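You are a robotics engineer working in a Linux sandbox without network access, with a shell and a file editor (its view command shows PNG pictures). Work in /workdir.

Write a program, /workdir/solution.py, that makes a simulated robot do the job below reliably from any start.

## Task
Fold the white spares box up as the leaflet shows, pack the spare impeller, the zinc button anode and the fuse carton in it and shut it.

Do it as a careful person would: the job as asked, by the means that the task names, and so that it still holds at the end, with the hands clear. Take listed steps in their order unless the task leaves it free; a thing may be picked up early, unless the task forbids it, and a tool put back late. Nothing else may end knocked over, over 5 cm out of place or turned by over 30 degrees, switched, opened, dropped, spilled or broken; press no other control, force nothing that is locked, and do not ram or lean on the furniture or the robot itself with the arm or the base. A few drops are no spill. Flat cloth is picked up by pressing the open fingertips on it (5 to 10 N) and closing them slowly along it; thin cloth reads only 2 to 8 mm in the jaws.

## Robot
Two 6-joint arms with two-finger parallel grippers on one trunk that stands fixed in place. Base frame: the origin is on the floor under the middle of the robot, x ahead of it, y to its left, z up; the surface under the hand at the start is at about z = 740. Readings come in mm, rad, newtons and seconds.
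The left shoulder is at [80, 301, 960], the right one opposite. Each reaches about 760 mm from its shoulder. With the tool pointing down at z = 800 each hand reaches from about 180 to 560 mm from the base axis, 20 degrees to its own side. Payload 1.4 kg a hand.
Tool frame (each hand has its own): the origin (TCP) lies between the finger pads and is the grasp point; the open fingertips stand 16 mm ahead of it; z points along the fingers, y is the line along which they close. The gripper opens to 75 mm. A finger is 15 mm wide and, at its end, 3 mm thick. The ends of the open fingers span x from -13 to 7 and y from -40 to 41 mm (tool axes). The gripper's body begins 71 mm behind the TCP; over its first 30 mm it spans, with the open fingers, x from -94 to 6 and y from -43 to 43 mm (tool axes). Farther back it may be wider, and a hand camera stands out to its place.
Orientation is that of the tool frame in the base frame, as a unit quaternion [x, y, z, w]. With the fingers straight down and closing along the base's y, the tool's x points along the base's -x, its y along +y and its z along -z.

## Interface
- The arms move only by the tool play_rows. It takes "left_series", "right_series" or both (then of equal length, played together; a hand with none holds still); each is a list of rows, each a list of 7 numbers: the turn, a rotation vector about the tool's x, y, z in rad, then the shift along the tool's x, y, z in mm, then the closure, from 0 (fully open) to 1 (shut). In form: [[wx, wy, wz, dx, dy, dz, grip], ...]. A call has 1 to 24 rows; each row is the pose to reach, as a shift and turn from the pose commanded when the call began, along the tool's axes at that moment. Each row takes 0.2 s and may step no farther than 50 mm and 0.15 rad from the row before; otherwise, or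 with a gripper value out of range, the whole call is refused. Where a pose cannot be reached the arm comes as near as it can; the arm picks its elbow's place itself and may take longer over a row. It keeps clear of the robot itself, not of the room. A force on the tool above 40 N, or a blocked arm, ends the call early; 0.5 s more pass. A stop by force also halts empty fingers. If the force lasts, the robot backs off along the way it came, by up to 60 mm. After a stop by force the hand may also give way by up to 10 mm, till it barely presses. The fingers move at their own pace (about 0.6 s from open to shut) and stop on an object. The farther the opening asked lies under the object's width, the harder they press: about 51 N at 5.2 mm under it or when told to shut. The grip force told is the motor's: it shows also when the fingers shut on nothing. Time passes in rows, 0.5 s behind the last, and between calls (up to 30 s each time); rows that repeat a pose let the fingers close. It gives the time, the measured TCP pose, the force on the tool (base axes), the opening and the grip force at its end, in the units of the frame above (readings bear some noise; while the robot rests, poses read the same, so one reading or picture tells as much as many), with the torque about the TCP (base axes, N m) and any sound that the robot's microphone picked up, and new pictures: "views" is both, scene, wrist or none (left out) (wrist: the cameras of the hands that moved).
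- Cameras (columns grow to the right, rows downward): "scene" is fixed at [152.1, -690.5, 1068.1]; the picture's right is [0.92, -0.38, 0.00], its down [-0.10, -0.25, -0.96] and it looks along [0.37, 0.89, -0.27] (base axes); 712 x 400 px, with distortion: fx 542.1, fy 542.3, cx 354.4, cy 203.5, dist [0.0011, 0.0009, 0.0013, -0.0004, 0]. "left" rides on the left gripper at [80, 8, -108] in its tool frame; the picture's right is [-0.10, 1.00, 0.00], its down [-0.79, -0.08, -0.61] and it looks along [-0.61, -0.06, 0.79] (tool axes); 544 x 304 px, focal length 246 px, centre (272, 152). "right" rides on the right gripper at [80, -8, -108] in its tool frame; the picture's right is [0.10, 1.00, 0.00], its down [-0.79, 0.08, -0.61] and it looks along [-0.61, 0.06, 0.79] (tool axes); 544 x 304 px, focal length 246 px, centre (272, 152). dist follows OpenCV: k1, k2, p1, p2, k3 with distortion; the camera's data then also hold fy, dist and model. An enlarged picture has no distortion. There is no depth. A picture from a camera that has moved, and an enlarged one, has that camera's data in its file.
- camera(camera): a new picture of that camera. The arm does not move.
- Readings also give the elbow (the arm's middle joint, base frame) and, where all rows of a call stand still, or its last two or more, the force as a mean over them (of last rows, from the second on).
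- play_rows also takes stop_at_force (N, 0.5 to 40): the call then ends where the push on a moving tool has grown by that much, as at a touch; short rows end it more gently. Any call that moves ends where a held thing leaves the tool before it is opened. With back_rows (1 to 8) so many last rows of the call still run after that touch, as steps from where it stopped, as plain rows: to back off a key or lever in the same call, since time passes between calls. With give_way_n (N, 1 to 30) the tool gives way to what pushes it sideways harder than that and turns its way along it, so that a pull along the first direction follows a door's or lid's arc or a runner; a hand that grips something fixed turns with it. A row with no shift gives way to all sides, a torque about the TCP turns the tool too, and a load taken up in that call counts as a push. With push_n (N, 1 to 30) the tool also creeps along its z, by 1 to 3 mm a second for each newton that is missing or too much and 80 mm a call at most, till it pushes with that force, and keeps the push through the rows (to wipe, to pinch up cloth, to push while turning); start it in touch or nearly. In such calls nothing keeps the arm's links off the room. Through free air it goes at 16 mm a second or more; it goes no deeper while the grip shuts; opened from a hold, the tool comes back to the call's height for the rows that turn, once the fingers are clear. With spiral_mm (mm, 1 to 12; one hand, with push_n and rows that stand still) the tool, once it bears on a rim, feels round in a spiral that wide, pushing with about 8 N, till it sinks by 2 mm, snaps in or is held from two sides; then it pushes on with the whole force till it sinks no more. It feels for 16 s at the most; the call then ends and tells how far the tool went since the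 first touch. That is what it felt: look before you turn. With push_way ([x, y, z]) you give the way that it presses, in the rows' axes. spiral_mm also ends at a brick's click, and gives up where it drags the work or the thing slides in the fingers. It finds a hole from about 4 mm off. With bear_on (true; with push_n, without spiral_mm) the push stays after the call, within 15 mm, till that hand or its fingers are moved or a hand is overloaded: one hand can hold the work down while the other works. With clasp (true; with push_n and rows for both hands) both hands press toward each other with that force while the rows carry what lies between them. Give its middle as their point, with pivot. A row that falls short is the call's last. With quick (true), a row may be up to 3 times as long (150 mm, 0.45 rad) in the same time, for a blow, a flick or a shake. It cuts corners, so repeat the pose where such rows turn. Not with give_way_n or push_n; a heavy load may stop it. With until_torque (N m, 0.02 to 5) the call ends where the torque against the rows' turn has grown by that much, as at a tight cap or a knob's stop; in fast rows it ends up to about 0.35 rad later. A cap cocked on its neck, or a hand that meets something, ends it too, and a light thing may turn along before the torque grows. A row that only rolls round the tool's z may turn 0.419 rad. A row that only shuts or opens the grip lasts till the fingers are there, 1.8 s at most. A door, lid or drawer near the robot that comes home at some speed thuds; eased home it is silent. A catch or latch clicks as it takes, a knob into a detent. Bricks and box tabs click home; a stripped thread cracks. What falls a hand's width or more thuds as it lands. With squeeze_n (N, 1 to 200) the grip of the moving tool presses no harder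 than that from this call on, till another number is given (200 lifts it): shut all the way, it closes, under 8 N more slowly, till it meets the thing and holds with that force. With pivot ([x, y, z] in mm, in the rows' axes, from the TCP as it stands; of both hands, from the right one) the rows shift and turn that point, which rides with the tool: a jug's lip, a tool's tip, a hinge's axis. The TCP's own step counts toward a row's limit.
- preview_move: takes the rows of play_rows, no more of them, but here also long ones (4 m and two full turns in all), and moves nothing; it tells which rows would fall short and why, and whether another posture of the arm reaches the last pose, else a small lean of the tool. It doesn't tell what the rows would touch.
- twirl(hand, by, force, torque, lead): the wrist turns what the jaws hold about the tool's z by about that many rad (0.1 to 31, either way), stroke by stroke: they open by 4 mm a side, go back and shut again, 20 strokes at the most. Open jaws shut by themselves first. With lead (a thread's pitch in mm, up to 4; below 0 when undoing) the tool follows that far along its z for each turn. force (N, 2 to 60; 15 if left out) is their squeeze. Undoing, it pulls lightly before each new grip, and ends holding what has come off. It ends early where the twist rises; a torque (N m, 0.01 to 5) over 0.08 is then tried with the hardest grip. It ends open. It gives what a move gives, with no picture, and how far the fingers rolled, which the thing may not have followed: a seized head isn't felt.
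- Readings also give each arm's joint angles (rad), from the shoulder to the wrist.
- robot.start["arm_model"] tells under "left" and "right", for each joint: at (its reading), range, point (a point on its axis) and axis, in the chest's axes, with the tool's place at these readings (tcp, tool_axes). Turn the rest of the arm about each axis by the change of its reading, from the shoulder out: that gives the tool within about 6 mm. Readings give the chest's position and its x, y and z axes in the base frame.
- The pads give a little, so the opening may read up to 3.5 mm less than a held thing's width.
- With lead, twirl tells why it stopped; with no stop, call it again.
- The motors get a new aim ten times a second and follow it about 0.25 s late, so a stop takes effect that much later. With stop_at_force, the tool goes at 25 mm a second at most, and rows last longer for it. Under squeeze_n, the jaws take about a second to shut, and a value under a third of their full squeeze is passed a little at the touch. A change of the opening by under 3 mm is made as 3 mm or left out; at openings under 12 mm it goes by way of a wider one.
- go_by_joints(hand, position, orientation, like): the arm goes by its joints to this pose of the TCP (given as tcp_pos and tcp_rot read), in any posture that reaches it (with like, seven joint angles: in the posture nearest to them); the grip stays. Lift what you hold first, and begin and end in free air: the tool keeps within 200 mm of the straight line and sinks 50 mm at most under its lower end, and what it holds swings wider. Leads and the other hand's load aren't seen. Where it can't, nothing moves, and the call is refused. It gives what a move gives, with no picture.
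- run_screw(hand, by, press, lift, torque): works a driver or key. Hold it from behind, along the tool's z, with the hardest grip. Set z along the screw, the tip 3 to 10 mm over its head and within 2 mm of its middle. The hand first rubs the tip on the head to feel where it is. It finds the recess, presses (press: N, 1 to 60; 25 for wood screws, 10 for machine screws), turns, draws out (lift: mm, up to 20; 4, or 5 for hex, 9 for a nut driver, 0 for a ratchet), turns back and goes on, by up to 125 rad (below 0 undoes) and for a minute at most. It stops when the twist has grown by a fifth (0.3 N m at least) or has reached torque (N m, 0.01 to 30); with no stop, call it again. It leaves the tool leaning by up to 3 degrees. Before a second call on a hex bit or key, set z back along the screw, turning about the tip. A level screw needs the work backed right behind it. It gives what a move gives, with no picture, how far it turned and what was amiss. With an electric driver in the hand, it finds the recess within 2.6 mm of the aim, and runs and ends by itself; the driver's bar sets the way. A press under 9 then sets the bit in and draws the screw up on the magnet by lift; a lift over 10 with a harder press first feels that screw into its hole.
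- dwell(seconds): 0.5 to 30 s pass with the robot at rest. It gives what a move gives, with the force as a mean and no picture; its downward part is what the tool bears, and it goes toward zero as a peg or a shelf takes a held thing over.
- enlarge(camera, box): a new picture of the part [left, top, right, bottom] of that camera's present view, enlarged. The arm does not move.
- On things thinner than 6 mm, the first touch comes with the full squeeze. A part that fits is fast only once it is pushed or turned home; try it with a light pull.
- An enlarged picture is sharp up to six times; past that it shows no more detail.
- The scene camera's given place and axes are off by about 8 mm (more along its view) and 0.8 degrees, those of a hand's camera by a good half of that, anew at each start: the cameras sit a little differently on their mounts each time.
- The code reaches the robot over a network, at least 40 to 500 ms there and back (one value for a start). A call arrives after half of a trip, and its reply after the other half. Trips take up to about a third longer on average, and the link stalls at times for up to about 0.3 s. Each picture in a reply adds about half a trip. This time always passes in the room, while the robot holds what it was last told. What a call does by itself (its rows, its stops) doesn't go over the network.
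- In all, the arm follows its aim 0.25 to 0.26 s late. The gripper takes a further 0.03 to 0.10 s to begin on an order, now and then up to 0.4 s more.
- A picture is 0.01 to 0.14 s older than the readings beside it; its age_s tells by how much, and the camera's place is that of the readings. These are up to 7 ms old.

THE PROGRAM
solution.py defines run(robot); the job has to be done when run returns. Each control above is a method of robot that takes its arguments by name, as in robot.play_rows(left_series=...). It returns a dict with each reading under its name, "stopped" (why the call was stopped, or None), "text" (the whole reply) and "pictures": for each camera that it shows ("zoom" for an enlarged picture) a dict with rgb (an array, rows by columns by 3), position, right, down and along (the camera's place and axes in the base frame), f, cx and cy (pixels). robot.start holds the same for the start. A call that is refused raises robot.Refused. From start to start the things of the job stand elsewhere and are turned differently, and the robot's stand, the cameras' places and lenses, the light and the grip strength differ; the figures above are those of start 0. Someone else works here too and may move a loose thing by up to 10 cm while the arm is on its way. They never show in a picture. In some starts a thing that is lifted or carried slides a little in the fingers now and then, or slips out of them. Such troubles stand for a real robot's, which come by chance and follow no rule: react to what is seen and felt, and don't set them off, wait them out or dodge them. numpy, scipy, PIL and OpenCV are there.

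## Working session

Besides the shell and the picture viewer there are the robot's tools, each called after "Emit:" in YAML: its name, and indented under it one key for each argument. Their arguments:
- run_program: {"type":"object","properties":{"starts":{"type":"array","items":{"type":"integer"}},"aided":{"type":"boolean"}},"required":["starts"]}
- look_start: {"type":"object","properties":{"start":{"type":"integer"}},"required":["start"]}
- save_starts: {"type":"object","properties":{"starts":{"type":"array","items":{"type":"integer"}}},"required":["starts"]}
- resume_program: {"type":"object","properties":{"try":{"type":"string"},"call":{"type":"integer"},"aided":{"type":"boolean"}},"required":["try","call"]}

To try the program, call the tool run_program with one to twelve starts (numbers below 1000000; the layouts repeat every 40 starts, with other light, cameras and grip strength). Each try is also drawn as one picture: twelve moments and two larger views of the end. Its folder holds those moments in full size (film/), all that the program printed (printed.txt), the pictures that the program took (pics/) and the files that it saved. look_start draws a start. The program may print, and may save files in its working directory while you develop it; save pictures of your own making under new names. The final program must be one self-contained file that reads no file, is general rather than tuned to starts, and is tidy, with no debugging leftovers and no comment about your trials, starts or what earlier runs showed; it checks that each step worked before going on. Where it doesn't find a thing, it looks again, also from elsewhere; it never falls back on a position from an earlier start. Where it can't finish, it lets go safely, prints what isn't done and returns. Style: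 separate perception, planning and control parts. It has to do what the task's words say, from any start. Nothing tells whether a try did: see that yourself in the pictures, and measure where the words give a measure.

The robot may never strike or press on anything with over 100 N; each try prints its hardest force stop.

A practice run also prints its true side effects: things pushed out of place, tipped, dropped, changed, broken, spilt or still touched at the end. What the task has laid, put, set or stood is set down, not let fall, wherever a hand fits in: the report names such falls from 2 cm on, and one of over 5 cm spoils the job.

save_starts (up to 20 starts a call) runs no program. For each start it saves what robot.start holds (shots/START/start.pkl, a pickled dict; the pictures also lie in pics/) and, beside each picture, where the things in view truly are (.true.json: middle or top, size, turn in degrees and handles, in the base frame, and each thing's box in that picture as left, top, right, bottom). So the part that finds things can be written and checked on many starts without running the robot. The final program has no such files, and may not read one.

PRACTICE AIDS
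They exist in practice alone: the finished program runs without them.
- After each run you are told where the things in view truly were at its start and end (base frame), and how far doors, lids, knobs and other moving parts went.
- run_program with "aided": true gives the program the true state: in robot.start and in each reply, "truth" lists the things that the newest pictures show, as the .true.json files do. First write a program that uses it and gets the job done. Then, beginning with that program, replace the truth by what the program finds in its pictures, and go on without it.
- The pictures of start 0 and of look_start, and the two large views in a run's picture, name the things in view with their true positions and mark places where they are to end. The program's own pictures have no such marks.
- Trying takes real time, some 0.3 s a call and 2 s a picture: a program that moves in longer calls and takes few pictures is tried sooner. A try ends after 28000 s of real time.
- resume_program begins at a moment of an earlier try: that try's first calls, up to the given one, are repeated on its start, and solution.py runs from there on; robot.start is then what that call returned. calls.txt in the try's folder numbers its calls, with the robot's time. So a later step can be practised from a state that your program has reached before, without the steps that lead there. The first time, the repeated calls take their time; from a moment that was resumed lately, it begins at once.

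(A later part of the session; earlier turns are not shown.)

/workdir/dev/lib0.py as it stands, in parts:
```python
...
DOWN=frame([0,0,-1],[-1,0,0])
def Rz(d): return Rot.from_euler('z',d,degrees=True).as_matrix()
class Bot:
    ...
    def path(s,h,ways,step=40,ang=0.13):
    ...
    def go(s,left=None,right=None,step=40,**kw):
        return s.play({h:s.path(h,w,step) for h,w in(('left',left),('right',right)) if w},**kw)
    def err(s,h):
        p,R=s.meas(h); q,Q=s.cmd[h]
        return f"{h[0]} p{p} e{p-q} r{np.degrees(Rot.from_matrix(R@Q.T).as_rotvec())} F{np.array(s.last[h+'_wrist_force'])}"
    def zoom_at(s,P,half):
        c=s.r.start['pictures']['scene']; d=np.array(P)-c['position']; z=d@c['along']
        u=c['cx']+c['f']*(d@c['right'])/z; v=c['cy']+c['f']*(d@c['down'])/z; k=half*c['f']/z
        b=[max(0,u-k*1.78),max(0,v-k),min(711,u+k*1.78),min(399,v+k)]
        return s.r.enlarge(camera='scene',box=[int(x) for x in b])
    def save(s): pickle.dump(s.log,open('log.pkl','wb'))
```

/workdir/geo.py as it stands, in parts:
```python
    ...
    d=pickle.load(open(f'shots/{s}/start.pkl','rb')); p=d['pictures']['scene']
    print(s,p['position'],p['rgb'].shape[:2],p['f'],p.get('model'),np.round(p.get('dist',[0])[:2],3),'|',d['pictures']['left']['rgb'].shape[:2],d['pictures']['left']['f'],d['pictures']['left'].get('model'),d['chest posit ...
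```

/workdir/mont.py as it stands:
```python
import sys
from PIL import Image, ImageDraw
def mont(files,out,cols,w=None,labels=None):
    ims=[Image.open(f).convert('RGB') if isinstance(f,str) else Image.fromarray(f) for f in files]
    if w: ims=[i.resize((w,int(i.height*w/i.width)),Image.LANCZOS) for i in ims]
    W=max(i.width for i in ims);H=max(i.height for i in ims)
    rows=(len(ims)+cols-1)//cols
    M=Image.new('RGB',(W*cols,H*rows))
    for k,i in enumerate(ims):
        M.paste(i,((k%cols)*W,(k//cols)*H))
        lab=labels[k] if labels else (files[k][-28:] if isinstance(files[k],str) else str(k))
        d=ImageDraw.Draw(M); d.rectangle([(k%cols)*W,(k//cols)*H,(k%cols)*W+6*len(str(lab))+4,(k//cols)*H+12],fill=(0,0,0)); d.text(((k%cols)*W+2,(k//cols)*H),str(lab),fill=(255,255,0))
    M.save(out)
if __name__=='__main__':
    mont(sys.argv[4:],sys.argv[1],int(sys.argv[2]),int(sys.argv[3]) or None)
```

View /workdir/pics/m1.png

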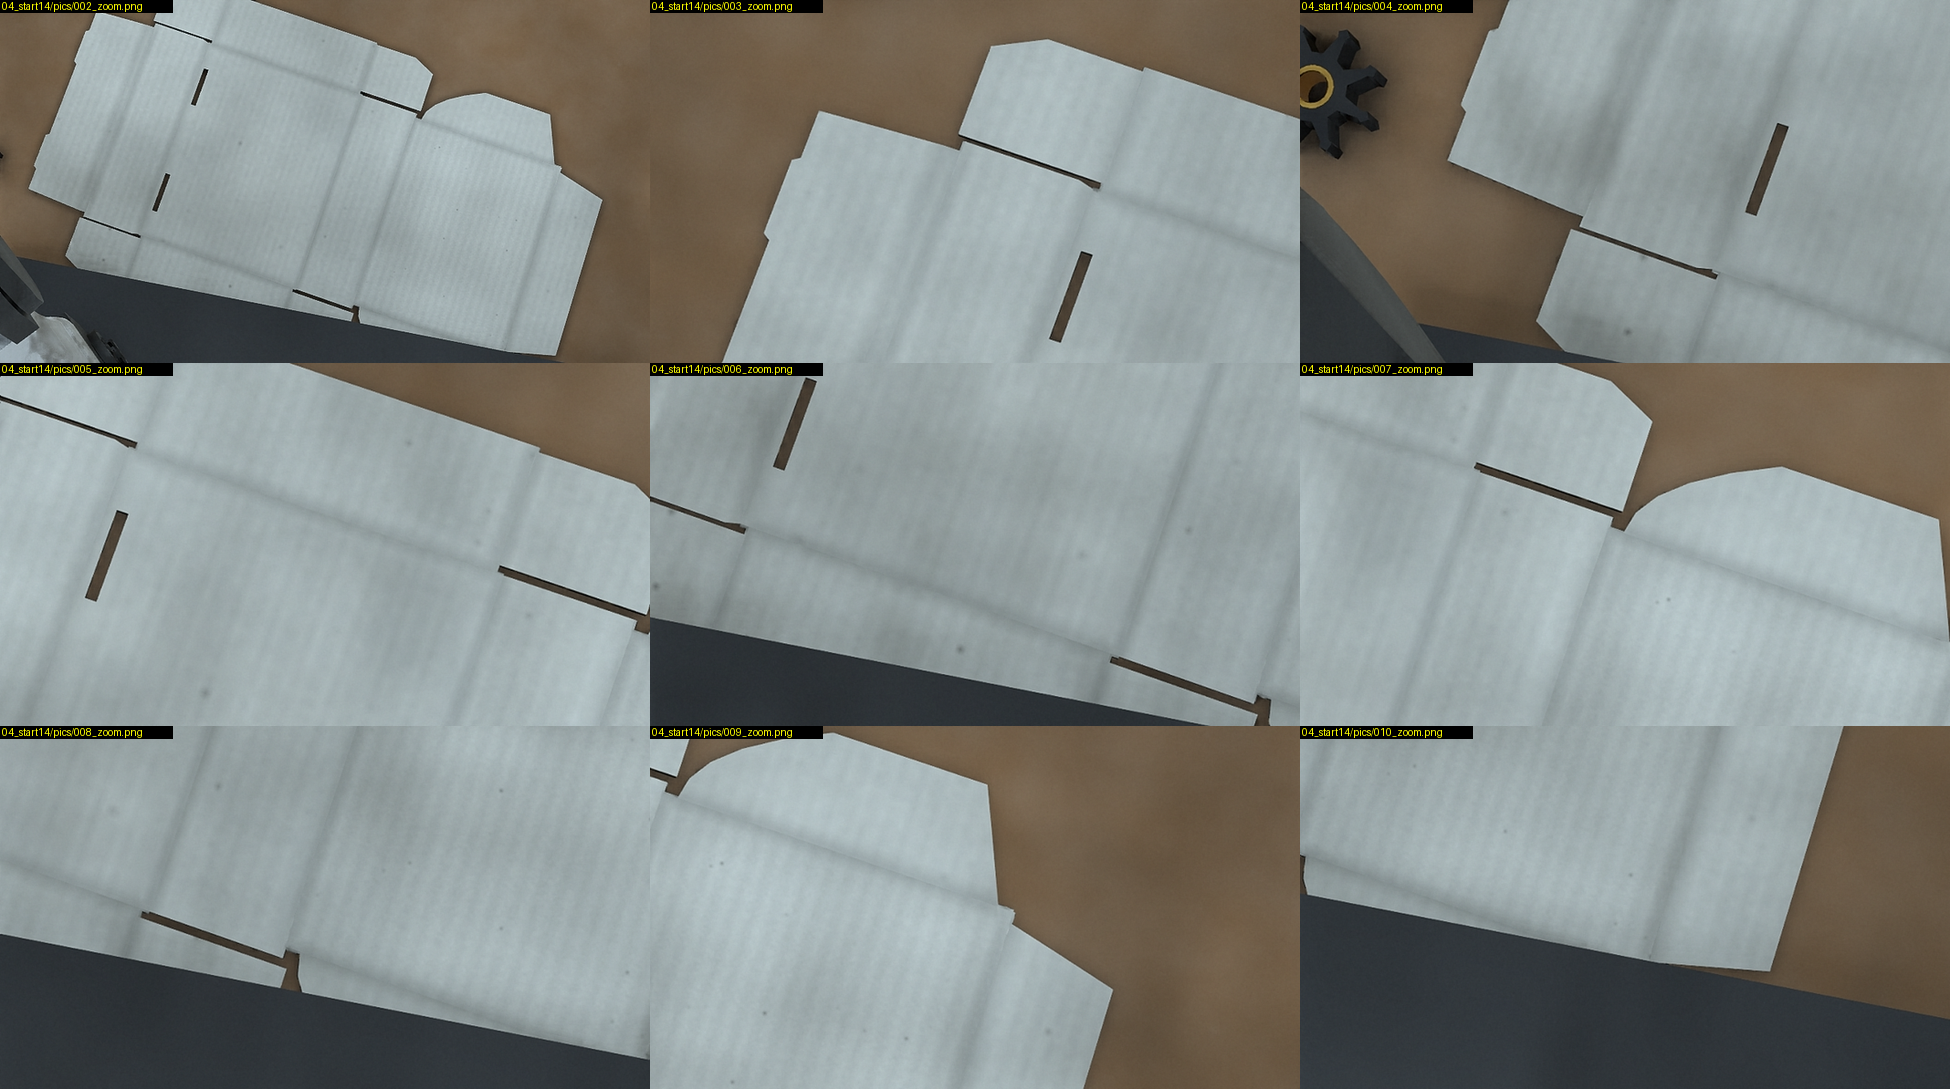

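```bash
cd /workdir; cat > dev/rect.py <<'E'
import numpy as np, cv2, json, glob
def load(f):
    c=json.load(open(f.replace('.png','.json'))); c['rgb']=cv2.imread(f)[:,:,::-1]; return c
def proj(c,P):
    d=P-np.array(c['position']); z=d@np.array(c['along'])
    return c['cx']+c['f']*(d@np.array(c['right']))/z, c['cy']+c.get('fy',c['f'])*(d@np.array(c['down']))/z
if __name__=='__main__':
    import sys
    ox,oy,yaw=map(float,sys.argv[1:4])
    a=np.radians(yaw);S=3.5
    ys,xs=np.meshgrid(np.arange(-200,330,1/S),np.arange(-160,160,1/S))
    P=np.stack([ox+np.cos(a)*xs-np.sin(a)*ys,oy+np.sin(a)*xs+np.cos(a)*ys,0*xs+742.7],-1)
    out=np.zeros(xs.shape+(3,),np.uint8)
    for f in sorted(glob.glob('runs/004_start14/pics/*zoom.png')):
        c=load(f);u,v=proj(c,P); m=(u>2)&(u<709)&(v>2)&(v<395)
        im=cv2.remap(c['rgb'],u.astype('f4'),v.astype('f4'),cv2.INTER_CUBIC); out[m]=im[m]
    cv2.imwrite('pics/blank_raw.png',out[:,:,::-1])
    o=out.copy()
    for x in range(-150,151,50):
        cv2.line(o,(0,int((x+160)*S)),(o.shape[1],int((x+160)*S)),(255,0,0),1); cv2.putText(o,str(x),(0,int((x+160)*S)),0,.5,(255,255,0))
    for y in (-188,-136.4,-129.6,-76.6,0,76.6,129.7,272.7,316.7):
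        cv2.line(o,(int((y+200)*S),0),(int((y+200)*S),o.shape[0]),(255,0,0),1)
    cv2.imwrite('pics/a.png',o[:,:,::-1])
    g=out.astype(int); m=((g[...,2]>g[...,0]-5)&(g[...,1]>105)).astype('u1')
    cs,_=cv2.findContours(m,cv2.RETR_LIST,cv2.CHAIN_APPROX_NONE)
    for c in cs:
        if cv2.contourArea(c)>800:
            p=cv2.approxPolyDP(c,2.2,True)[:,0]/S+[-200,-160]
            print([(round(float(q[1]),1),round(float(q[0]),1)) for q in p])
E
python3 dev/rect.py 296 214 171.6
```

```text
[(39.4, -83.4), (39.7, -78.9), (76.9, -79.4), (76.3, -84.0)]
[(-67.1, -83.1), (-66.9, -78.3), (-30.0, -78.9), (-30.6, -83.7)]
[(-86.3, -198.3), (-67.4, -198.3), (-65.4, -200.0), (-32.3, -200.0), (-31.4, -198.6), (39.7, -198.9), (40.9, -200.0), (74.3, -200.0), (75.4, -198.9), (95.1, -198.9), (98.3, -143.1), (98.9, -141.7), (102.6, -142.0), (102.9, -93.7), (101.4, -88.9), (102.3, -85.1), (105.1, -85.7), (105.1, -144.6), (142.6, -144.6), (149.4, -130.9), (113.4, 121.7), (105.7, 121.4), (105.7, 63.1), (102.9, 62.6), (102.9, 65.1), (102.0, 65.4), (102.3, 119.1), (98.9, 119.1), (98.0, 120.0), (98.3, 125.1), (106.9, 127.1), (112.0, 130.3), (92.9, 265.7), (81.4, 306.9), (-68.6, 307.4), (-69.7, 305.7), (-80.9, 263.7), (-85.4, 263.1), (-86.6, 262.0), (-86.9, 256.0), (-128.3, 239.7), (-131.1, 237.7), (-131.1, 174.9), (-122.6, 157.7), (-114.0, 144.3), (-104.9, 134.0), (-94.6, 127.4), (-87.4, 126.0), (-86.9, 124.6), (-87.1, 120.3), (-91.1, 119.7), (-91.1, 66.6), (-92.3, 63.4), (-94.9, 64.0), (-94.6, 122.6), (-132.0, 122.9), (-142.3, 103.1), (-142.3, 64.6), (-144.3, 63.4), (-144.9, -83.7), (-142.9, -84.9), (-143.1, -124.0), (-133.1, -143.7), (-95.7, -143.7), (-95.4, -84.9), (-92.6, -84.9), (-92.0, -88.0), (-93.4, -92.6), (-93.7, -140.3), (-93.4, -141.1), (-89.1, -141.7)]
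```

View /workdir/pics/a.png

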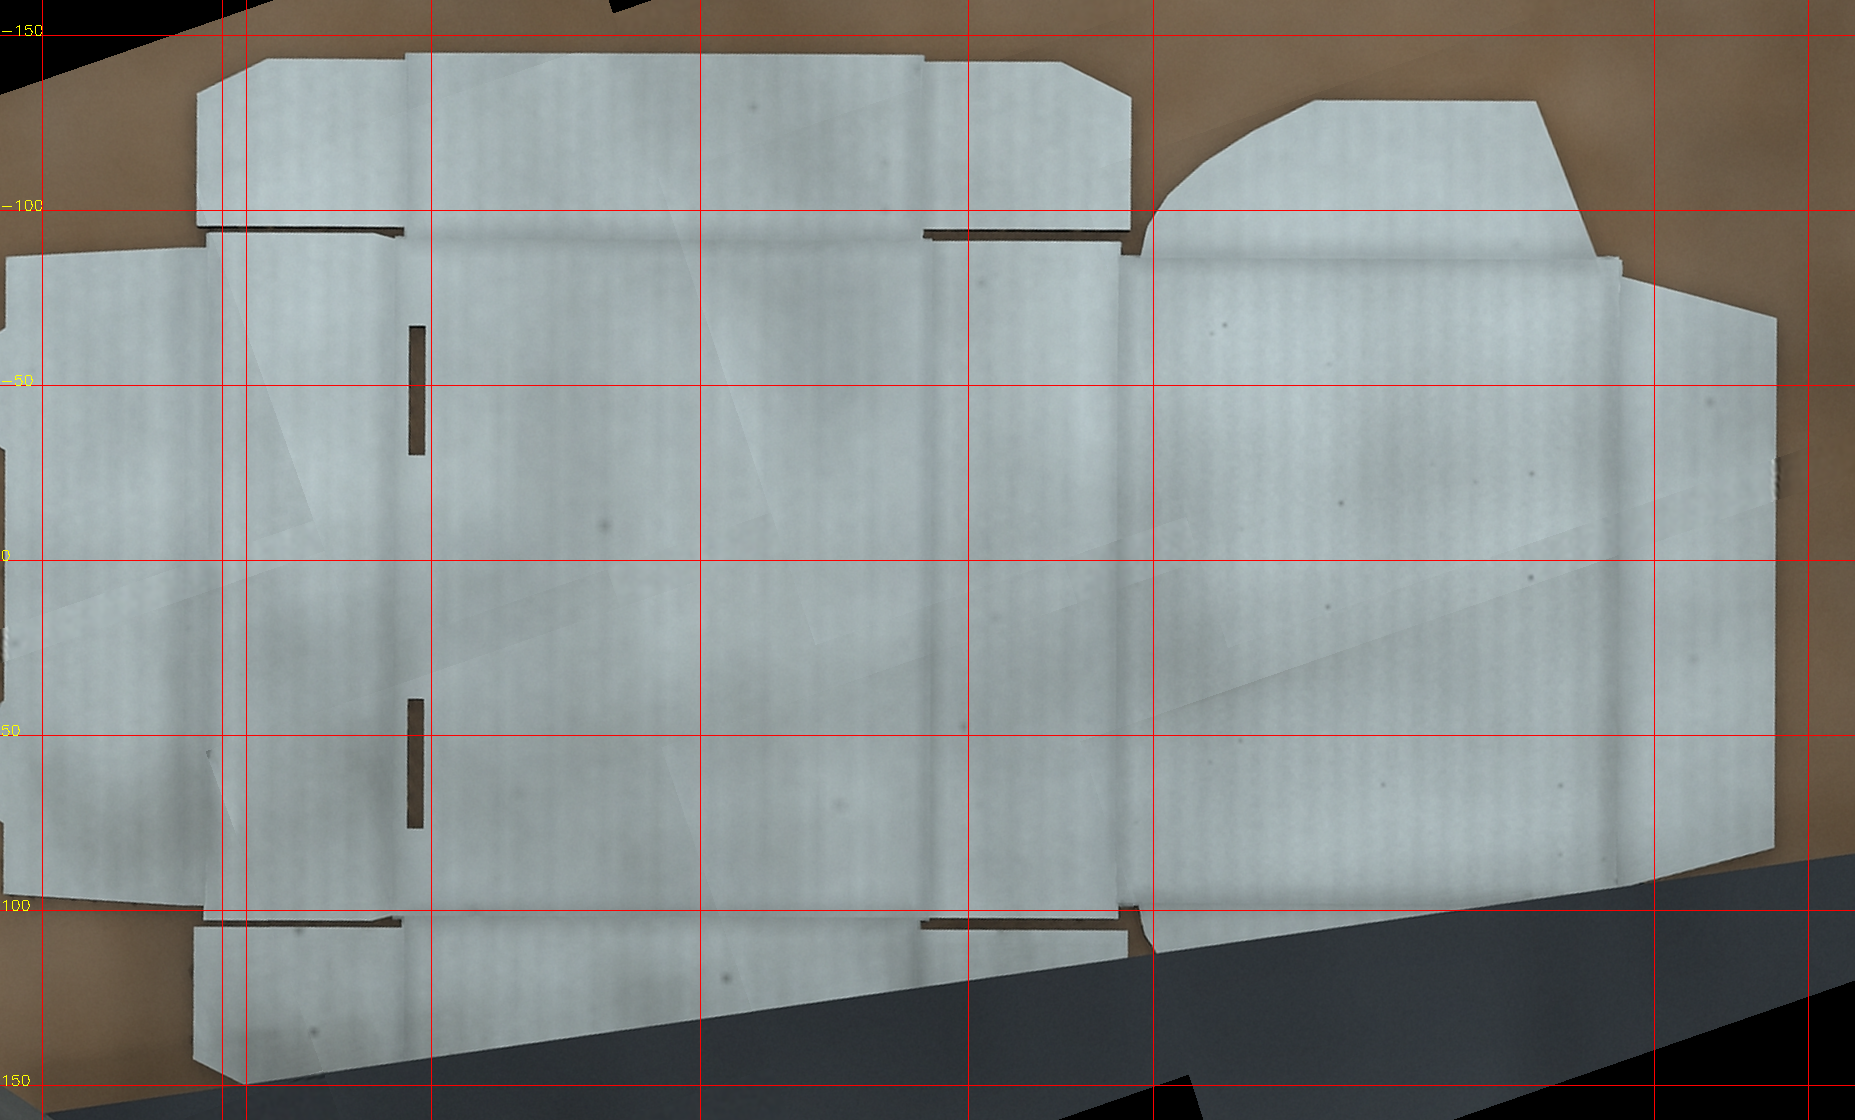

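```bash
cd /workdir; cat > dev/e1.py <<'E'
def run(robot):
    b=Bot(robot)
    P=np.array([320,-250,850.]); a=-21
    b.go(left=[([250,500,1000],DOWN)],right=[([300,-250,950],DOWN)])
    for g,yaw in((1,a),(1,a+90),(0,a+90),(1,a-90)):
        b.go(right=[(P,Rz(yaw)@DOWN,g)]+[(None,)]*4)
        print(b.err('right'))
        b.zoom_at(P+[0,0,70],110)
        b.zoom_at(P+[0,0,10],40)
    b.go(right=[(P,Rz(a)@DOWN,1)]+[(None,)]*4,views='wrist')
    b.zoom_at(P+[0,0,150],200)
    b.go(right=[(P,Rz(a)@DOWN,0)]+[(None,)]*4,views='wrist')
    b.save()
E
cat dev/lib0.py dev/e1.py > solution.py
```

```text
(no output)
```

Emit:
run_program:
  starts: [0]

```text
start 0: the program ran to its end; ended at 26 s after 17 calls; force stops 0; side effects: none; picture: runs/005_start0/film.png
truly, at the start (base frame, mm): white spares box middle [339.0, 159.0, 741.0], turned -164.0 degrees; spare impeller middle [280.0, 553.0, 751.0], turned 15.0 degrees; white spares box inside top [339.0, 157.0, 743.0], turned -164.0 degrees; zinc button anode middle [557.0, 515.0, 750.0], turned -74.0 degrees; fuse carton middle [620.0, -159.0, 750.0], turned 25.0 degrees; white spares box right back ear middle [249.0, 26.0, 741.0], turned to 0.0 degrees (shut 90.0, open 0.0); white spares box right lid wing middle [287.0, -69.0, 741.0], turned to 0.0 degrees (shut 90.0, open 0.0); white spares box back wall middle [367.0, 60.0, 741.0], turned to -0.0 degrees (shut 90.0, open 0.0); white spares box right side middle [220.0, 125.0, 741.0], turned to 0.0 degrees (shut 90.0, open 0.0); white spares box lid middle [394.0, -35.0, 741.0], turned to 0.0 degrees (shut 90.0, open 0.0); white spares box inner wall middle [294.0, 315.0, 741.0], turned to -0.0 degrees (shut 90.0, open 0.0);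 white spares box wall top middle [302.0, 287.0, 741.0], turned to -0.0 degrees (shut 90.0, open 0.0); white spares box front wall middle [310.0, 258.0, 741.0], turned to -0.0 degrees (shut 90.0, open 0.0); white spares box lid flap middle [420.0, -124.0, 741.0], turned to 0.0 degrees (shut 90.0, open 0.0); white spares box right front ear middle [192.0, 223.0, 741.0], turned to -0.0 degrees (shut 90.0, open 0.0); white spares box left front ear middle [429.0, 291.0, 741.0], turned to -0.0 degrees (shut 90.0, open 0.0)
truly, at the end (base frame, mm): white spares box middle [339.0, 159.0, 741.0], turned -164.0 degrees; spare impeller middle [280.0, 553.0, 751.0], turned 15.0 degrees; white spares box inside top [339.0, 157.0, 743.0], turned -164.0 degrees; zinc button anode middle [557.0, 515.0, 750.0], turned -74.0 degrees; fuse carton middle [620.0, -159.0, 750.0], turned 25.0 degrees; white spares box lid flap middle [420.0, -124.0, 741.0], turned to 0.0 degrees (shut 90.0, open 0.0); white spares box right lid wing middle [287.0, -69.0, 741.0], turned to 0.0 degrees (shut 90.0, open 0.0); white spares box lid middle [394.0, -35.0, 741.0], turned to 0.0 degrees (shut 90.0, open 0.0); white spares box right back ear middle [249.0, 26.0, 741.0], turned to 0.0 degrees (shut 90.0, open 0.0); white spares box left lid wing middle [503.0, -7.0, 741.0], turned to 0.0 degrees (shut 90.0, open 0.0); white spares box inner wall middle [294.0, 315.0, 741.0], turned to -0.0 degrees (shut 90.0, open 0.0); white spares box back wall middle [367.0, 60.0, 741.0], turned to -0.0 degrees (shut 90.0, open 0.0); white spares box wall top middle [302.0, 287.0, 741.0], turned to -0.0 degrees (shut 90.0, open 0.0); white spares box front wall middle [310.0, 258.0, 741.0], turned to -0.0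 degrees (shut 90.0, open 0.0); white spares box left front ear middle [429.0, 291.0, 741.0], turned to -0.0 degrees (shut 90.0, open 0.0); white spares box right front ear middle [192.0, 223.0, 741.0], turned to -0.0 degrees (shut 90.0, open 0.0)
truly, parts that move: white spares box right back ear turns from 90 (shut) to 0 (open) degrees: 0 at the start, 0 to 0 on the way, 0 at the end; white spares box right lid wing turns from 90 (shut) to 0 (open) degrees: 0 at the start, 0 to 0 on the way, 0 at the end; white spares box back wall turns from 90 (shut) to 0 (open) degrees: -0 at the start, -0 to -0 on the way, -0 at the end; white spares box right side turns from 90 (shut) to 0 (open) degrees: 0 at the start, 0 to 0 on the way, 0 at the end; white spares box lid turns from 90 (shut) to 0 (open) degrees: 0 at the start, 0 to 0 on the way, 0 at the end; white spares box inner wall turns from 90 (shut) to 0 (open) degrees: -0 at the start, -0 to -0 on the way, -0 at the end; white spares box wall top turns from 90 (shut) to 0 (open) degrees: -0 at the start, -0 to -0 on the way, -0 at the end; white spares box front wall turns from 90 (shut) to 0 (open) degrees: -0 at the start, -0 to -0 on the way, -0 at the end
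r p[ 320.7 -251.3  853.9] e[ 0.7 -1.3  3.9] r[-0.1 -0.5  0.4] F[ 0.5 -0.8  1.5]
r p[ 320.4 -250.8  849.9] e[ 0.4 -0.8 -0.1] r[-0.2  0.5 -0.3] F[ 1.4 -0.6  0.4]
r p[ 319.9 -250.8  849.7] e[-0.1 -0.8 -0.3] r[-0.   0.3 -0.1] F[-0.5 -0.3 -0.5]
r p[ 319.4 -250.9  850. ] e[-0.6 -0.9  0. ] r[-0.   0.3  0.1] F[1.1 0.  0.3]
```

```bash
cd /workdir; D=$(ls -d runs/*|tail -1); python3 mont.py pics/m1.png 3 650 $D/pics/*zoom*.png $D/pics/0[1-9]*right.png
```

```text
(no output)
```

View /workdir/pics/m1.png

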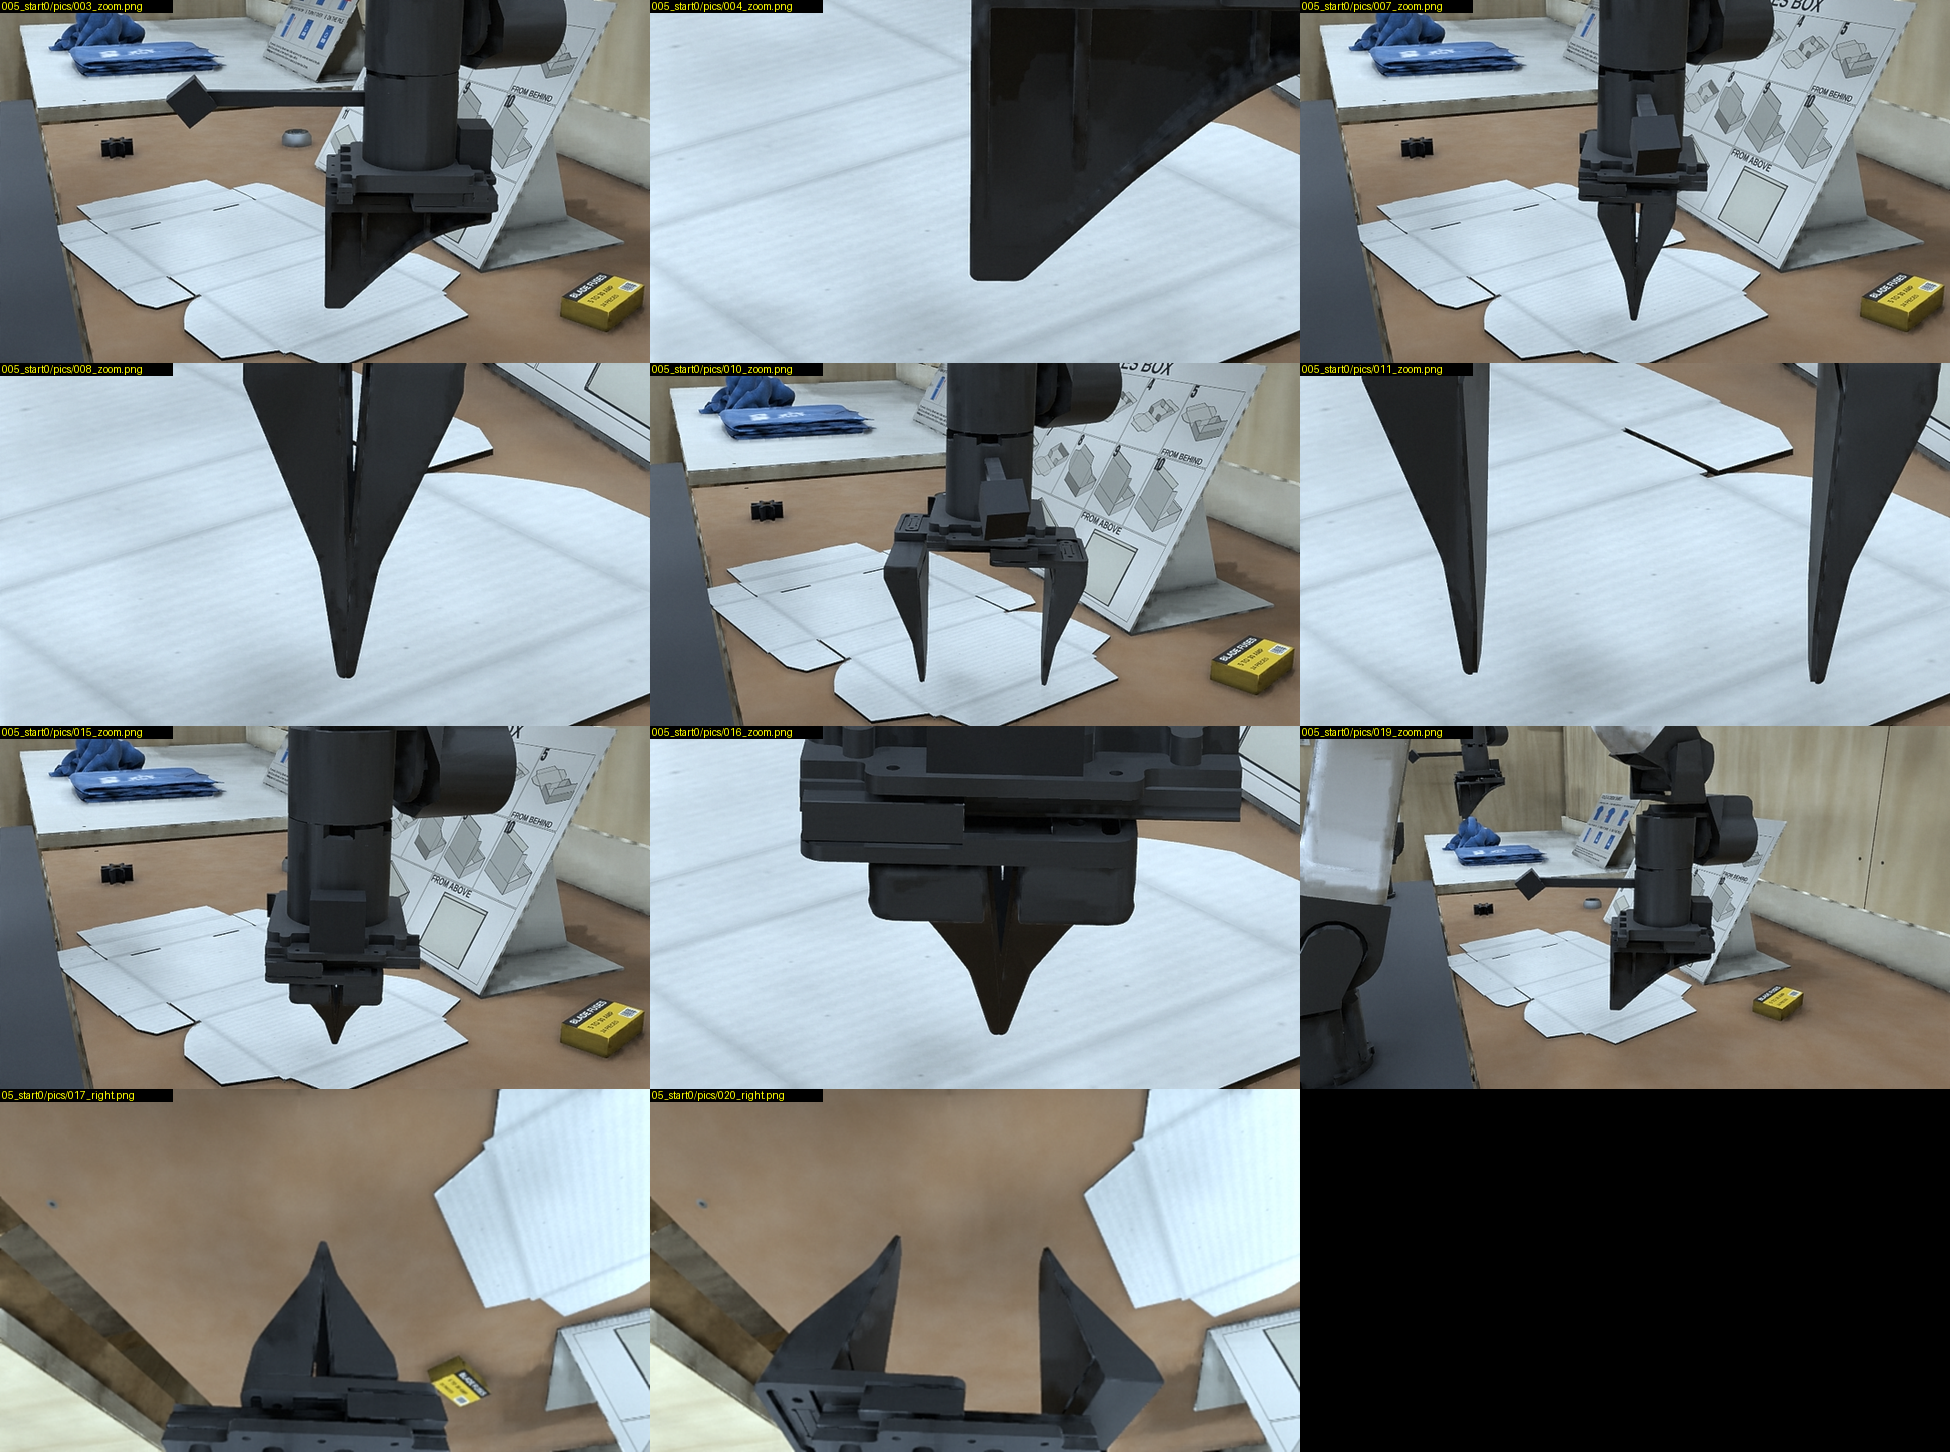

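```bash
cd /workdir; cat > dev/prof.py <<'E'
import sys; sys.path.insert(0,'dev')
from rect import *; from lib0 import *
D='runs/005_start0/'
L=pickle.load(open(D+'log.pkl','rb'))
outs=[]
for f,k,ax,off in(('003',1,0,[0,0,0]),('007',2,1,[6,0,0]),('010',3,1,[6,0,0])):
    c=load(D+f'pics/{f}_zoom.png'); p=np.array(L[k]['right_tcp_pos']);R=Rot.from_quat(L[k]['right_tcp_rot']).as_matrix()
    S=3; a,z=np.meshgrid(np.arange(-120,110,1/S),np.arange(-200,30,1/S))
    Q=np.zeros(a.shape+(3,))+off;Q[...,ax]=a;Q[...,2]=z
    u,v=proj(c,p+Q@R.T); im=cv2.remap(c['rgb'],u.astype('f4'),v.astype('f4'),cv2.INTER_CUBIC)
    im=(255*(im/255.)**.6).astype('u1').copy()
    for x in range(-120,110,20): cv2.line(im,((x+120)*S,0),((x+120)*S,999),(255,0,0),1); cv2.putText(im,str(x),((x+120)*S,12),0,.4,(255,255,0))
    for x in range(-200,30,20): cv2.line(im,(0,(x+200)*S),(999,(x+200)*S),(255,0,0),1); cv2.putText(im,str(x),(0,(x+200)*S),0,.4,(255,255,0))
    outs.append(im)
cv2.imwrite('pics/a.png',np.hstack(outs)[:,:,::-1])
E
python3 dev/prof.py
```

```text
(no output)
```

View /workdir/pics/a.png

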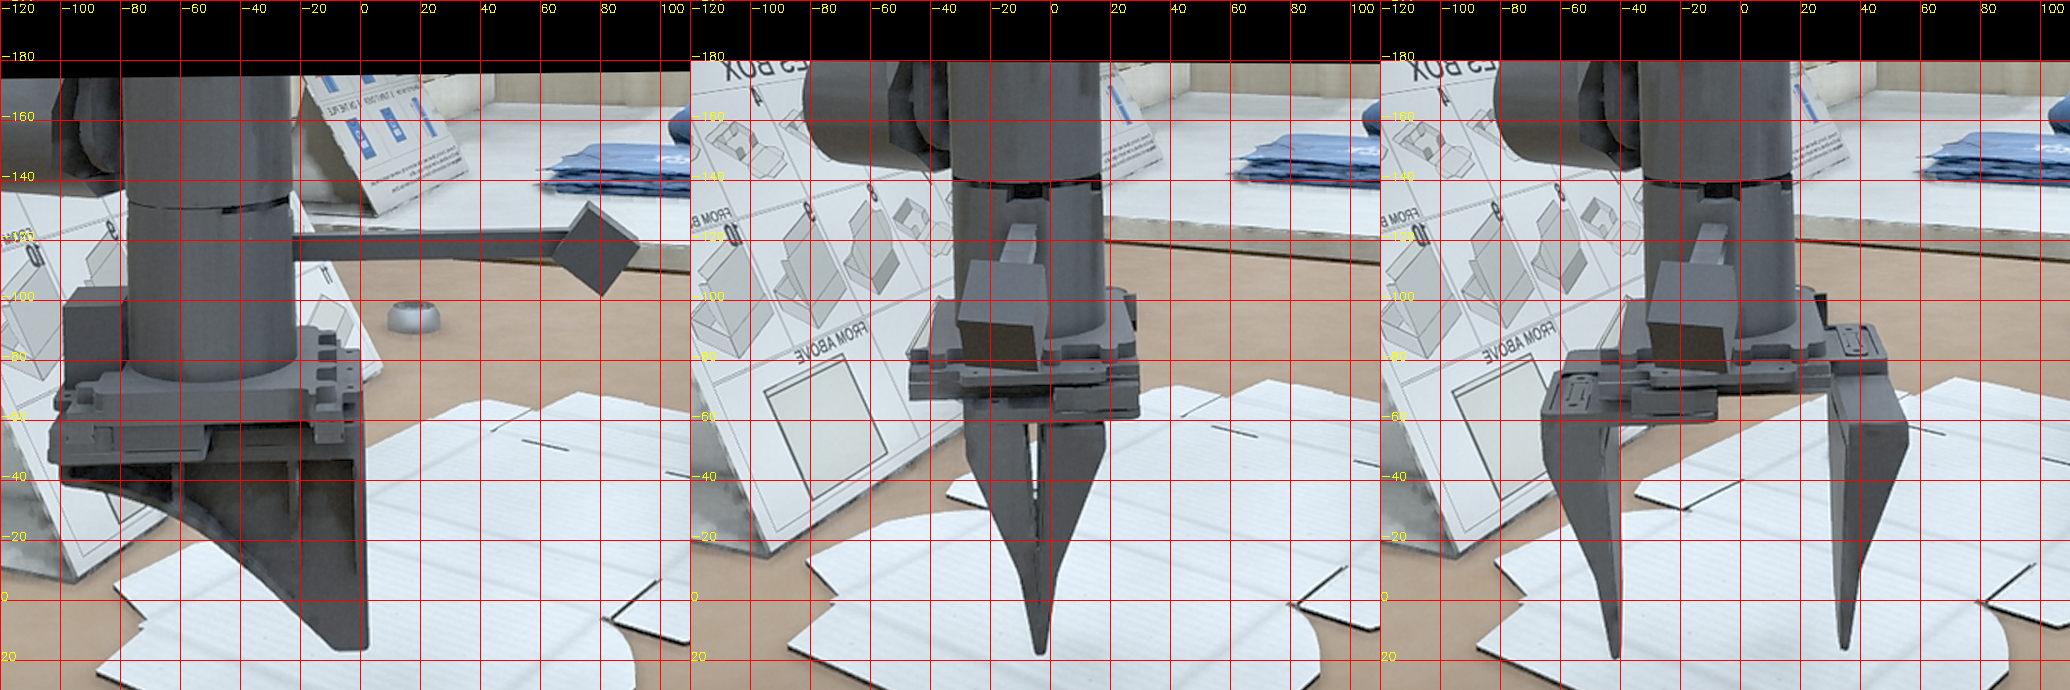

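```bash
cd /workdir
cat > dev/fit0.py <<'E'
import numpy as np, cv2, pickle, json
from scipy.spatial.transform import Rotation as Rot
HALF=[(0,-188),(36,-188),(37.5,-191),(68.5,-191),(70,-188),(90.5,-188),(93.5,-131),(97.8,-130.5),(100,-133),(137.5,-133),(147.5,-113.5),(147.5,-73.5),(149.3,-73.5),(149.3,73.5),(147.5,73.5),(147.5,113),(137.5,133),(100,133),(99,137),(110,144),(119,153),(128,167),(136.7,185),(136.7,248),(92.5,265.5),(92.5,272.7),(87,273.5),(75.2,316.7),(0,316.7)]
def outline(step=4.):
    P=[];N=[]
    for sx in(1,-1):
        for a,b in zip(HALF[:-1],HALF[1:]):
            a=np.array(a,float);b=np.array(b,float);L=np.linalg.norm(b-a)
            if L<10 or (abs(a[0]-100)<1 and abs(b[0]-99)<1): continue
            d=(b-a)/L
            for t in np.linspace(3,L-3,max(2,int((L-6)/step)+1)):
                q=a+d*t;P.append([sx*q[0],q[1],3]);N.append([sx*d[1],-d[0],0])
    return np.array(P),np.array(N)
def cam(c): return np.array(c['position'],float),Rot.from_matrix(np.column_stack([c['right'],c['down'],c['along']])).as_matrix()
def proj(c,p,R,P):
    d=(P-p)@R; return np.stack([c['cx']+c['f']*d[:,0]/d[:,2],c['cy']+c.get('fy',c['f'])*d[:,1]/d[:,2]],-1)
def whiteness(rgb):
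    g=rgb.astype('f4'); return g[...,2]+0.5*(g[...,2]-g[...,0])
def fit(c,P,N,radii=(25,14,8,4,3,2)):
    p0,R0=cam(c);p,R=p0.copy(),R0.copy();W=whiteness(c['rgb']);h,w=W.shape
    G=cv2.GaussianBlur(c['rgb'],(0,0),1).astype('f4'); 
    brown=((G[...,0]-G[...,2])/(G.sum(-1)+30)>0.06).astype('f4')
    for rad in radii:
        u=proj(c,p,R,P);T=np.cross(N,[0,0,1]);t=proj(c,p,R,P+T)-u;n=np.stack([t[:,1],-t[:,0]],-1);n/=np.linalg.norm(n,axis=1)[:,None]
        n*=np.sign(((proj(c,p,R,P+N)-u)*n).sum(1))[:,None]
        s=np.arange(-rad-2,rad+2.01,.5);q=(u[:,None]+s[None,:,None]*n[:,None]).astype('f4')
        I=cv2.remap(W,q[...,0],q[...,1],cv2.INTER_LINEAR,borderMode=cv2.BORDER_REPLICATE)
        g=I[:,:-4]-I[:,4:];k=g[:,1:-1].argmax(1)+1;i=np.arange(len(k));a,b,d=g[i,k-1],g[i,k],g[i,k+1]
        off=s[k+2]+.5*np.clip(.5*(a-d)/np.minimum(a-2*b+d,-1e-3),-1,1);e=u+off[:,None]*n
        o=(e+5*n).astype('f4');br=cv2.remap(brown,o[:,:1],o[:,1:],cv2.INTER_NEAREST)[:,0]
        ok=(b>30)&(br>0)&(e[:,0]>3)&(e[:,0]<w-4)&(e[:,1]>3)&(e[:,1]<h-4)&(((P-p)@R)[:,2]>30)
        if ok.sum()<20: return None
        for it in range(6):
            f=lambda x:((proj(c,p+x[:3],Rot.from_rotvec(x[3:]).as_matrix()@R,P[ok])-e[ok])*n[ok]).sum(1)
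            r=f(np.zeros(6));J=np.stack([(f(np.eye(6)[j]*1e-4)-r)/1e-4 for j in range(6)],1)
            wt=1/(1+(r/max(.4,rad/6))**2);pr=np.array([1/20]*3+[1/.1]*3)**2*.3
            x0=np.r_[p-p0,Rot.from_matrix(R@R0.T).as_rotvec()]
            H=J.T@(J*wt[:,None])+np.diag(pr);x=-np.linalg.solve(H,J.T@(wt*r)+pr*x0)
            p=p+x[:3];R=Rot.from_rotvec(x[3:]).as_matrix()@R
    return dict(p=p,R=R,n=int((abs(r)<1).sum()),tot=int(ok.sum()),rms=float(np.sqrt(np.mean(r[abs(r)<1]**2))),H=H,res=r,ok=ok)
def true_box(s):
    T={}
    for c in ['scene','left','right']:
        for t in json.load(open(f'shots/{s%40}/pics/000_{c}.true.json'))['things']: T[t['name'][17:]]=t
    M={'':(0,0),'right back ear':(123,102.6),'left back ear':(-123,102.6),'right lid wing':(112.3,204.6),'left lid wing':(-112.3,204.6),'back wall':(0,103.2),'right side':(123.1,0),'left side':(-123.1,0),'lid':(0,201.3),'inner wall':(0,-162.5),'wall top':(0,-133.1),'front wall':(0,-103.2),'lid flap':(0,294.7),'right front ear':(123,-102.5),'left front ear':(-123,-102.5)}
    T['']=[t for t in json.load(open(f'shots/{s%40}/pics/000_scene.true.json'))['things'] if t['name']=='white spares box'][0]
    A=np.array([complex(*M[k]) for k in M if k in T]);B=np.array([complex(*T[k]['centre'][:2]) for k in M if k in T])
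    z=((B-B.mean())*(A-A.mean()).conj()).sum();z/=abs(z);o=B.mean()-z*A.mean()
    return np.array([o.real,o.imag,740.]),np.degrees(np.angle(z))
if __name__=='__main__':
    np.set_printoptions(precision=1, suppress=True, linewidth=200)
    P0,N0=outline()
    for s in range(0,40,2):
        d=pickle.load(open(f'shots/{s}/start.pkl','rb'));o,yaw=true_box(s);B=Rot.from_euler('z',yaw,degrees=True).as_matrix()
        line=f'{s:2d}'
        for h in('left','right','scene'):
            c=d['pictures'][h];F=fit(c,o+P0@B.T,N0@B.T)
            if F is None: line+=' none';continue
            p0,R0=cam(c);dR=F['R']@R0.T
            if h!='scene': t=np.array(d[h+'_tcp_pos']);e=F['p']+dR@(t-p0)-t
            else: e=F['p']-p0
            line+=f" | {F['n']:3d}/{F['tot']:3d} {F['rms']:.2f} {e} {np.degrees(Rot.from_matrix(dR).as_rotvec())}"
        print(line)
E
python3 dev/fit0.py
```

```text
 0 | 211/211 0.14 [0.3 0.3 4.1] [-1.4 -3.5 -0.7] | 242/242 0.18 [-5.1 -2.3  5.7] [-0.4  1.5 -1.4] | 302/302 0.11 [-7.5 -6.6  6.3] [-0.1 -0.2  0. ]
 2 | 245/245 0.18 [ 5.1 -4.4 -5.9] [-3.   2.7  2.4] | 270/270 0.17 [-5.6  9.5  2.2] [ 2.6 -1.9 -1.7] | 278/278 0.15 [-5.4 -0.8  3.4] [-0.5  0.1  0. ]
 4 | 173/173 0.25 [0.3 0.7 4.2] [0.6 0.2 3.7] | 278/278 0.16 [ 4.1 -5.2  1.4] [-3.8  2.8 -4.8] | 264/265 0.14 [  9.7  -5.5 -12.1] [ 0.8 -0.6  0.9]
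 6 | 159/159 0.17 [ 4.3 -1.2  0.1] [-0.1  1.7 -2.9] | 187/187 0.17 [ 3.7  8.5 -2.6] [ 2.  -1.7 -0.4] | 177/177 0.11 [  4.9 -11.3  -1.1] [0.  0.6 0.2]
 8 | 217/217 0.15 [ 9.  -1.2 -7.6] [ 2.6 -2.  -0.9] | 212/212 0.14 [-0.4  2.2 -0.5] [ 1.4 -2.2  1.6] | 239/239 0.09 [-4.4  3.3  6. ] [-0.4  0.1  0.8]
10 | 188/188 0.22 [ 7.9  6.1 -1.9] [ 3.9  3.8 -0.7] | 206/206 0.18 [-3.9 -5.7 -3.2] [-1.2  0.5 -1.9] | 185/185 0.14 [  5.6 -10.9 -16.1] [-0.1  0.2  0.3]
12 | 134/134 0.16 [  3.8   3.4 -11.7] [-0.  -3.8  0.5] | 294/294 0.17 [-1.1 -8.3 -7. ] [-1.2  3.5  0. ] | 191/203 0.14 [ 14.2 -12.7  -7.2] [ 0.1 -0.3 -0.4]
14 | 137/137 0.14 [ 2.   6.3 -5.5] [ 3.7 -1.8 -6.9] | 148/148 0.15 [ 8.4 -6.7  1.4] [-1.7  1.3  0. ] | 115/115 0.10 [ 2.5 -8.9 -5.7] [-0.2 -0.1  0.2]
16 | 193/194 0.14 [ 1.   1.6 -2.1] [1.7 1.8 3.3] | 268/268 0.22 [ 0.5 -5.2 -4. ] [-0.1  1.6  2.9] | 172/183 0.15 [  8.  -18.3 -12.1] [ 0.3 -0.4 -0.1]
18 | 179/179 0.16 [ 3.8  4.1 -5.8] [-0.2  2.5 -0.3] | 260/260 0.18 [  7.1 -11.6  -4.8] [-5.7  1.2  2.5] | 286/286 0.14 [ 8.3 -5.9  3.1] [-0.1  0.5 -0.4]
20 | 180/180 0.20 [ 4.  -2.7  1. ] [-0.2  2.   1.4] | 197/197 0.18 [-4.2 -3.6  5.4] [-1.  -0.5 -0.7] | 282/282 0.17 [-0.1  0.2  0.7] [-0.3 -1.1 -0.9]
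22 | 263/263 0.21 [ 0.5 -8.  -0.2] [ 2.  -3.5 -3.2] | 270/272 0.19 [-0.1 -0.8 -0.5] [ 0.   2.4 -0.3] | 276/277 0.13 [0.8 5.4 2.7] [0. 0. 0.]
24 | 299/299 0.15 [-4.5 -0.4 -0.9] [-0.5 -1.9  1.6] | 272/272 0.17 [  3.7  -1.6 -11.4] [-0.7 -0.5 -0.5] | 264/264 0.14 [ 0.5 11.4  0.8] [ 0.7  0.  -0.2]
26 | 148/148 0.10 [ 6.7 -4.5  3.2] [-2.1  0.4 -0.8] | 231/231 0.17 [ 1.8 -8.5 -4.3] [-1.5  1.7 -0.9] | 279/288 0.12 [ 8.2  1.2 -2.4] [-0.3  0.4 -0.1]
28 | 118/118 0.16 [ 5.5  2.7 -2.2] [ 1.5 -0.5 -0.2] | 170/170 0.15 [-3.5 -1.5 -7.4] [-0.3  1.1  1. ] | 217/217 0.12 [ 0.4  1.6 -0.6] [0.4 0.  0.5]
30 | 249/249 0.15 [-0.8  2.5  4.7] [ 0.2 -2.5  1.7] | 292/292 0.18 [ 4.4 -1.7 -6.7] [ 0.3 -0.2  4.9] | 256/260 0.14 [  9.1   2.2 -18.8] [ 0.3  0.9 -0.6]
32 | 188/188 0.14 [ 1.  -9.7 -0.7] [ 0.1 -3.2  2.4] | 231/232 0.19 [ 2.3 -9.3  2.1] [-0.3  1.4 -2.5] | 295/295 0.12 [ 2.7  6.8 -6.2] [-0.2  0.5 -0.4]
34 | 222/222 0.18 [-0.6 -6.7  6.7] [-0.4  0.6 -1.7] | 278/278 0.13 [-11.   11.6  -0.5] [ 2.5 -3.5 -0.7] | 263/263 0.14 [-10.1   0.8   2.6] [-0.1  0.  -0.1]
36 | 240/240 0.16 [0.6 5.3 1.4] [1.1 2.9 1.9] | 187/187 0.16 [ 8.1 -4.9 -5.6] [-2.   0.   0.1] | 282/282 0.13 [ 3.5  3.7 -5. ] [-0.5 -0.5  0.1]
38 | 124/124 0.13 [ 0.6 10.  -7.1] [-0.3 -2.4  3.2] | 250/250 0.15 [11.4 -9.7 -7.4] [-2.4 -1.2  2.2] | 192/192 0.15 [ -0.8 -12.1  -8.3] [-0.3 -0.3 -0.4]
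```

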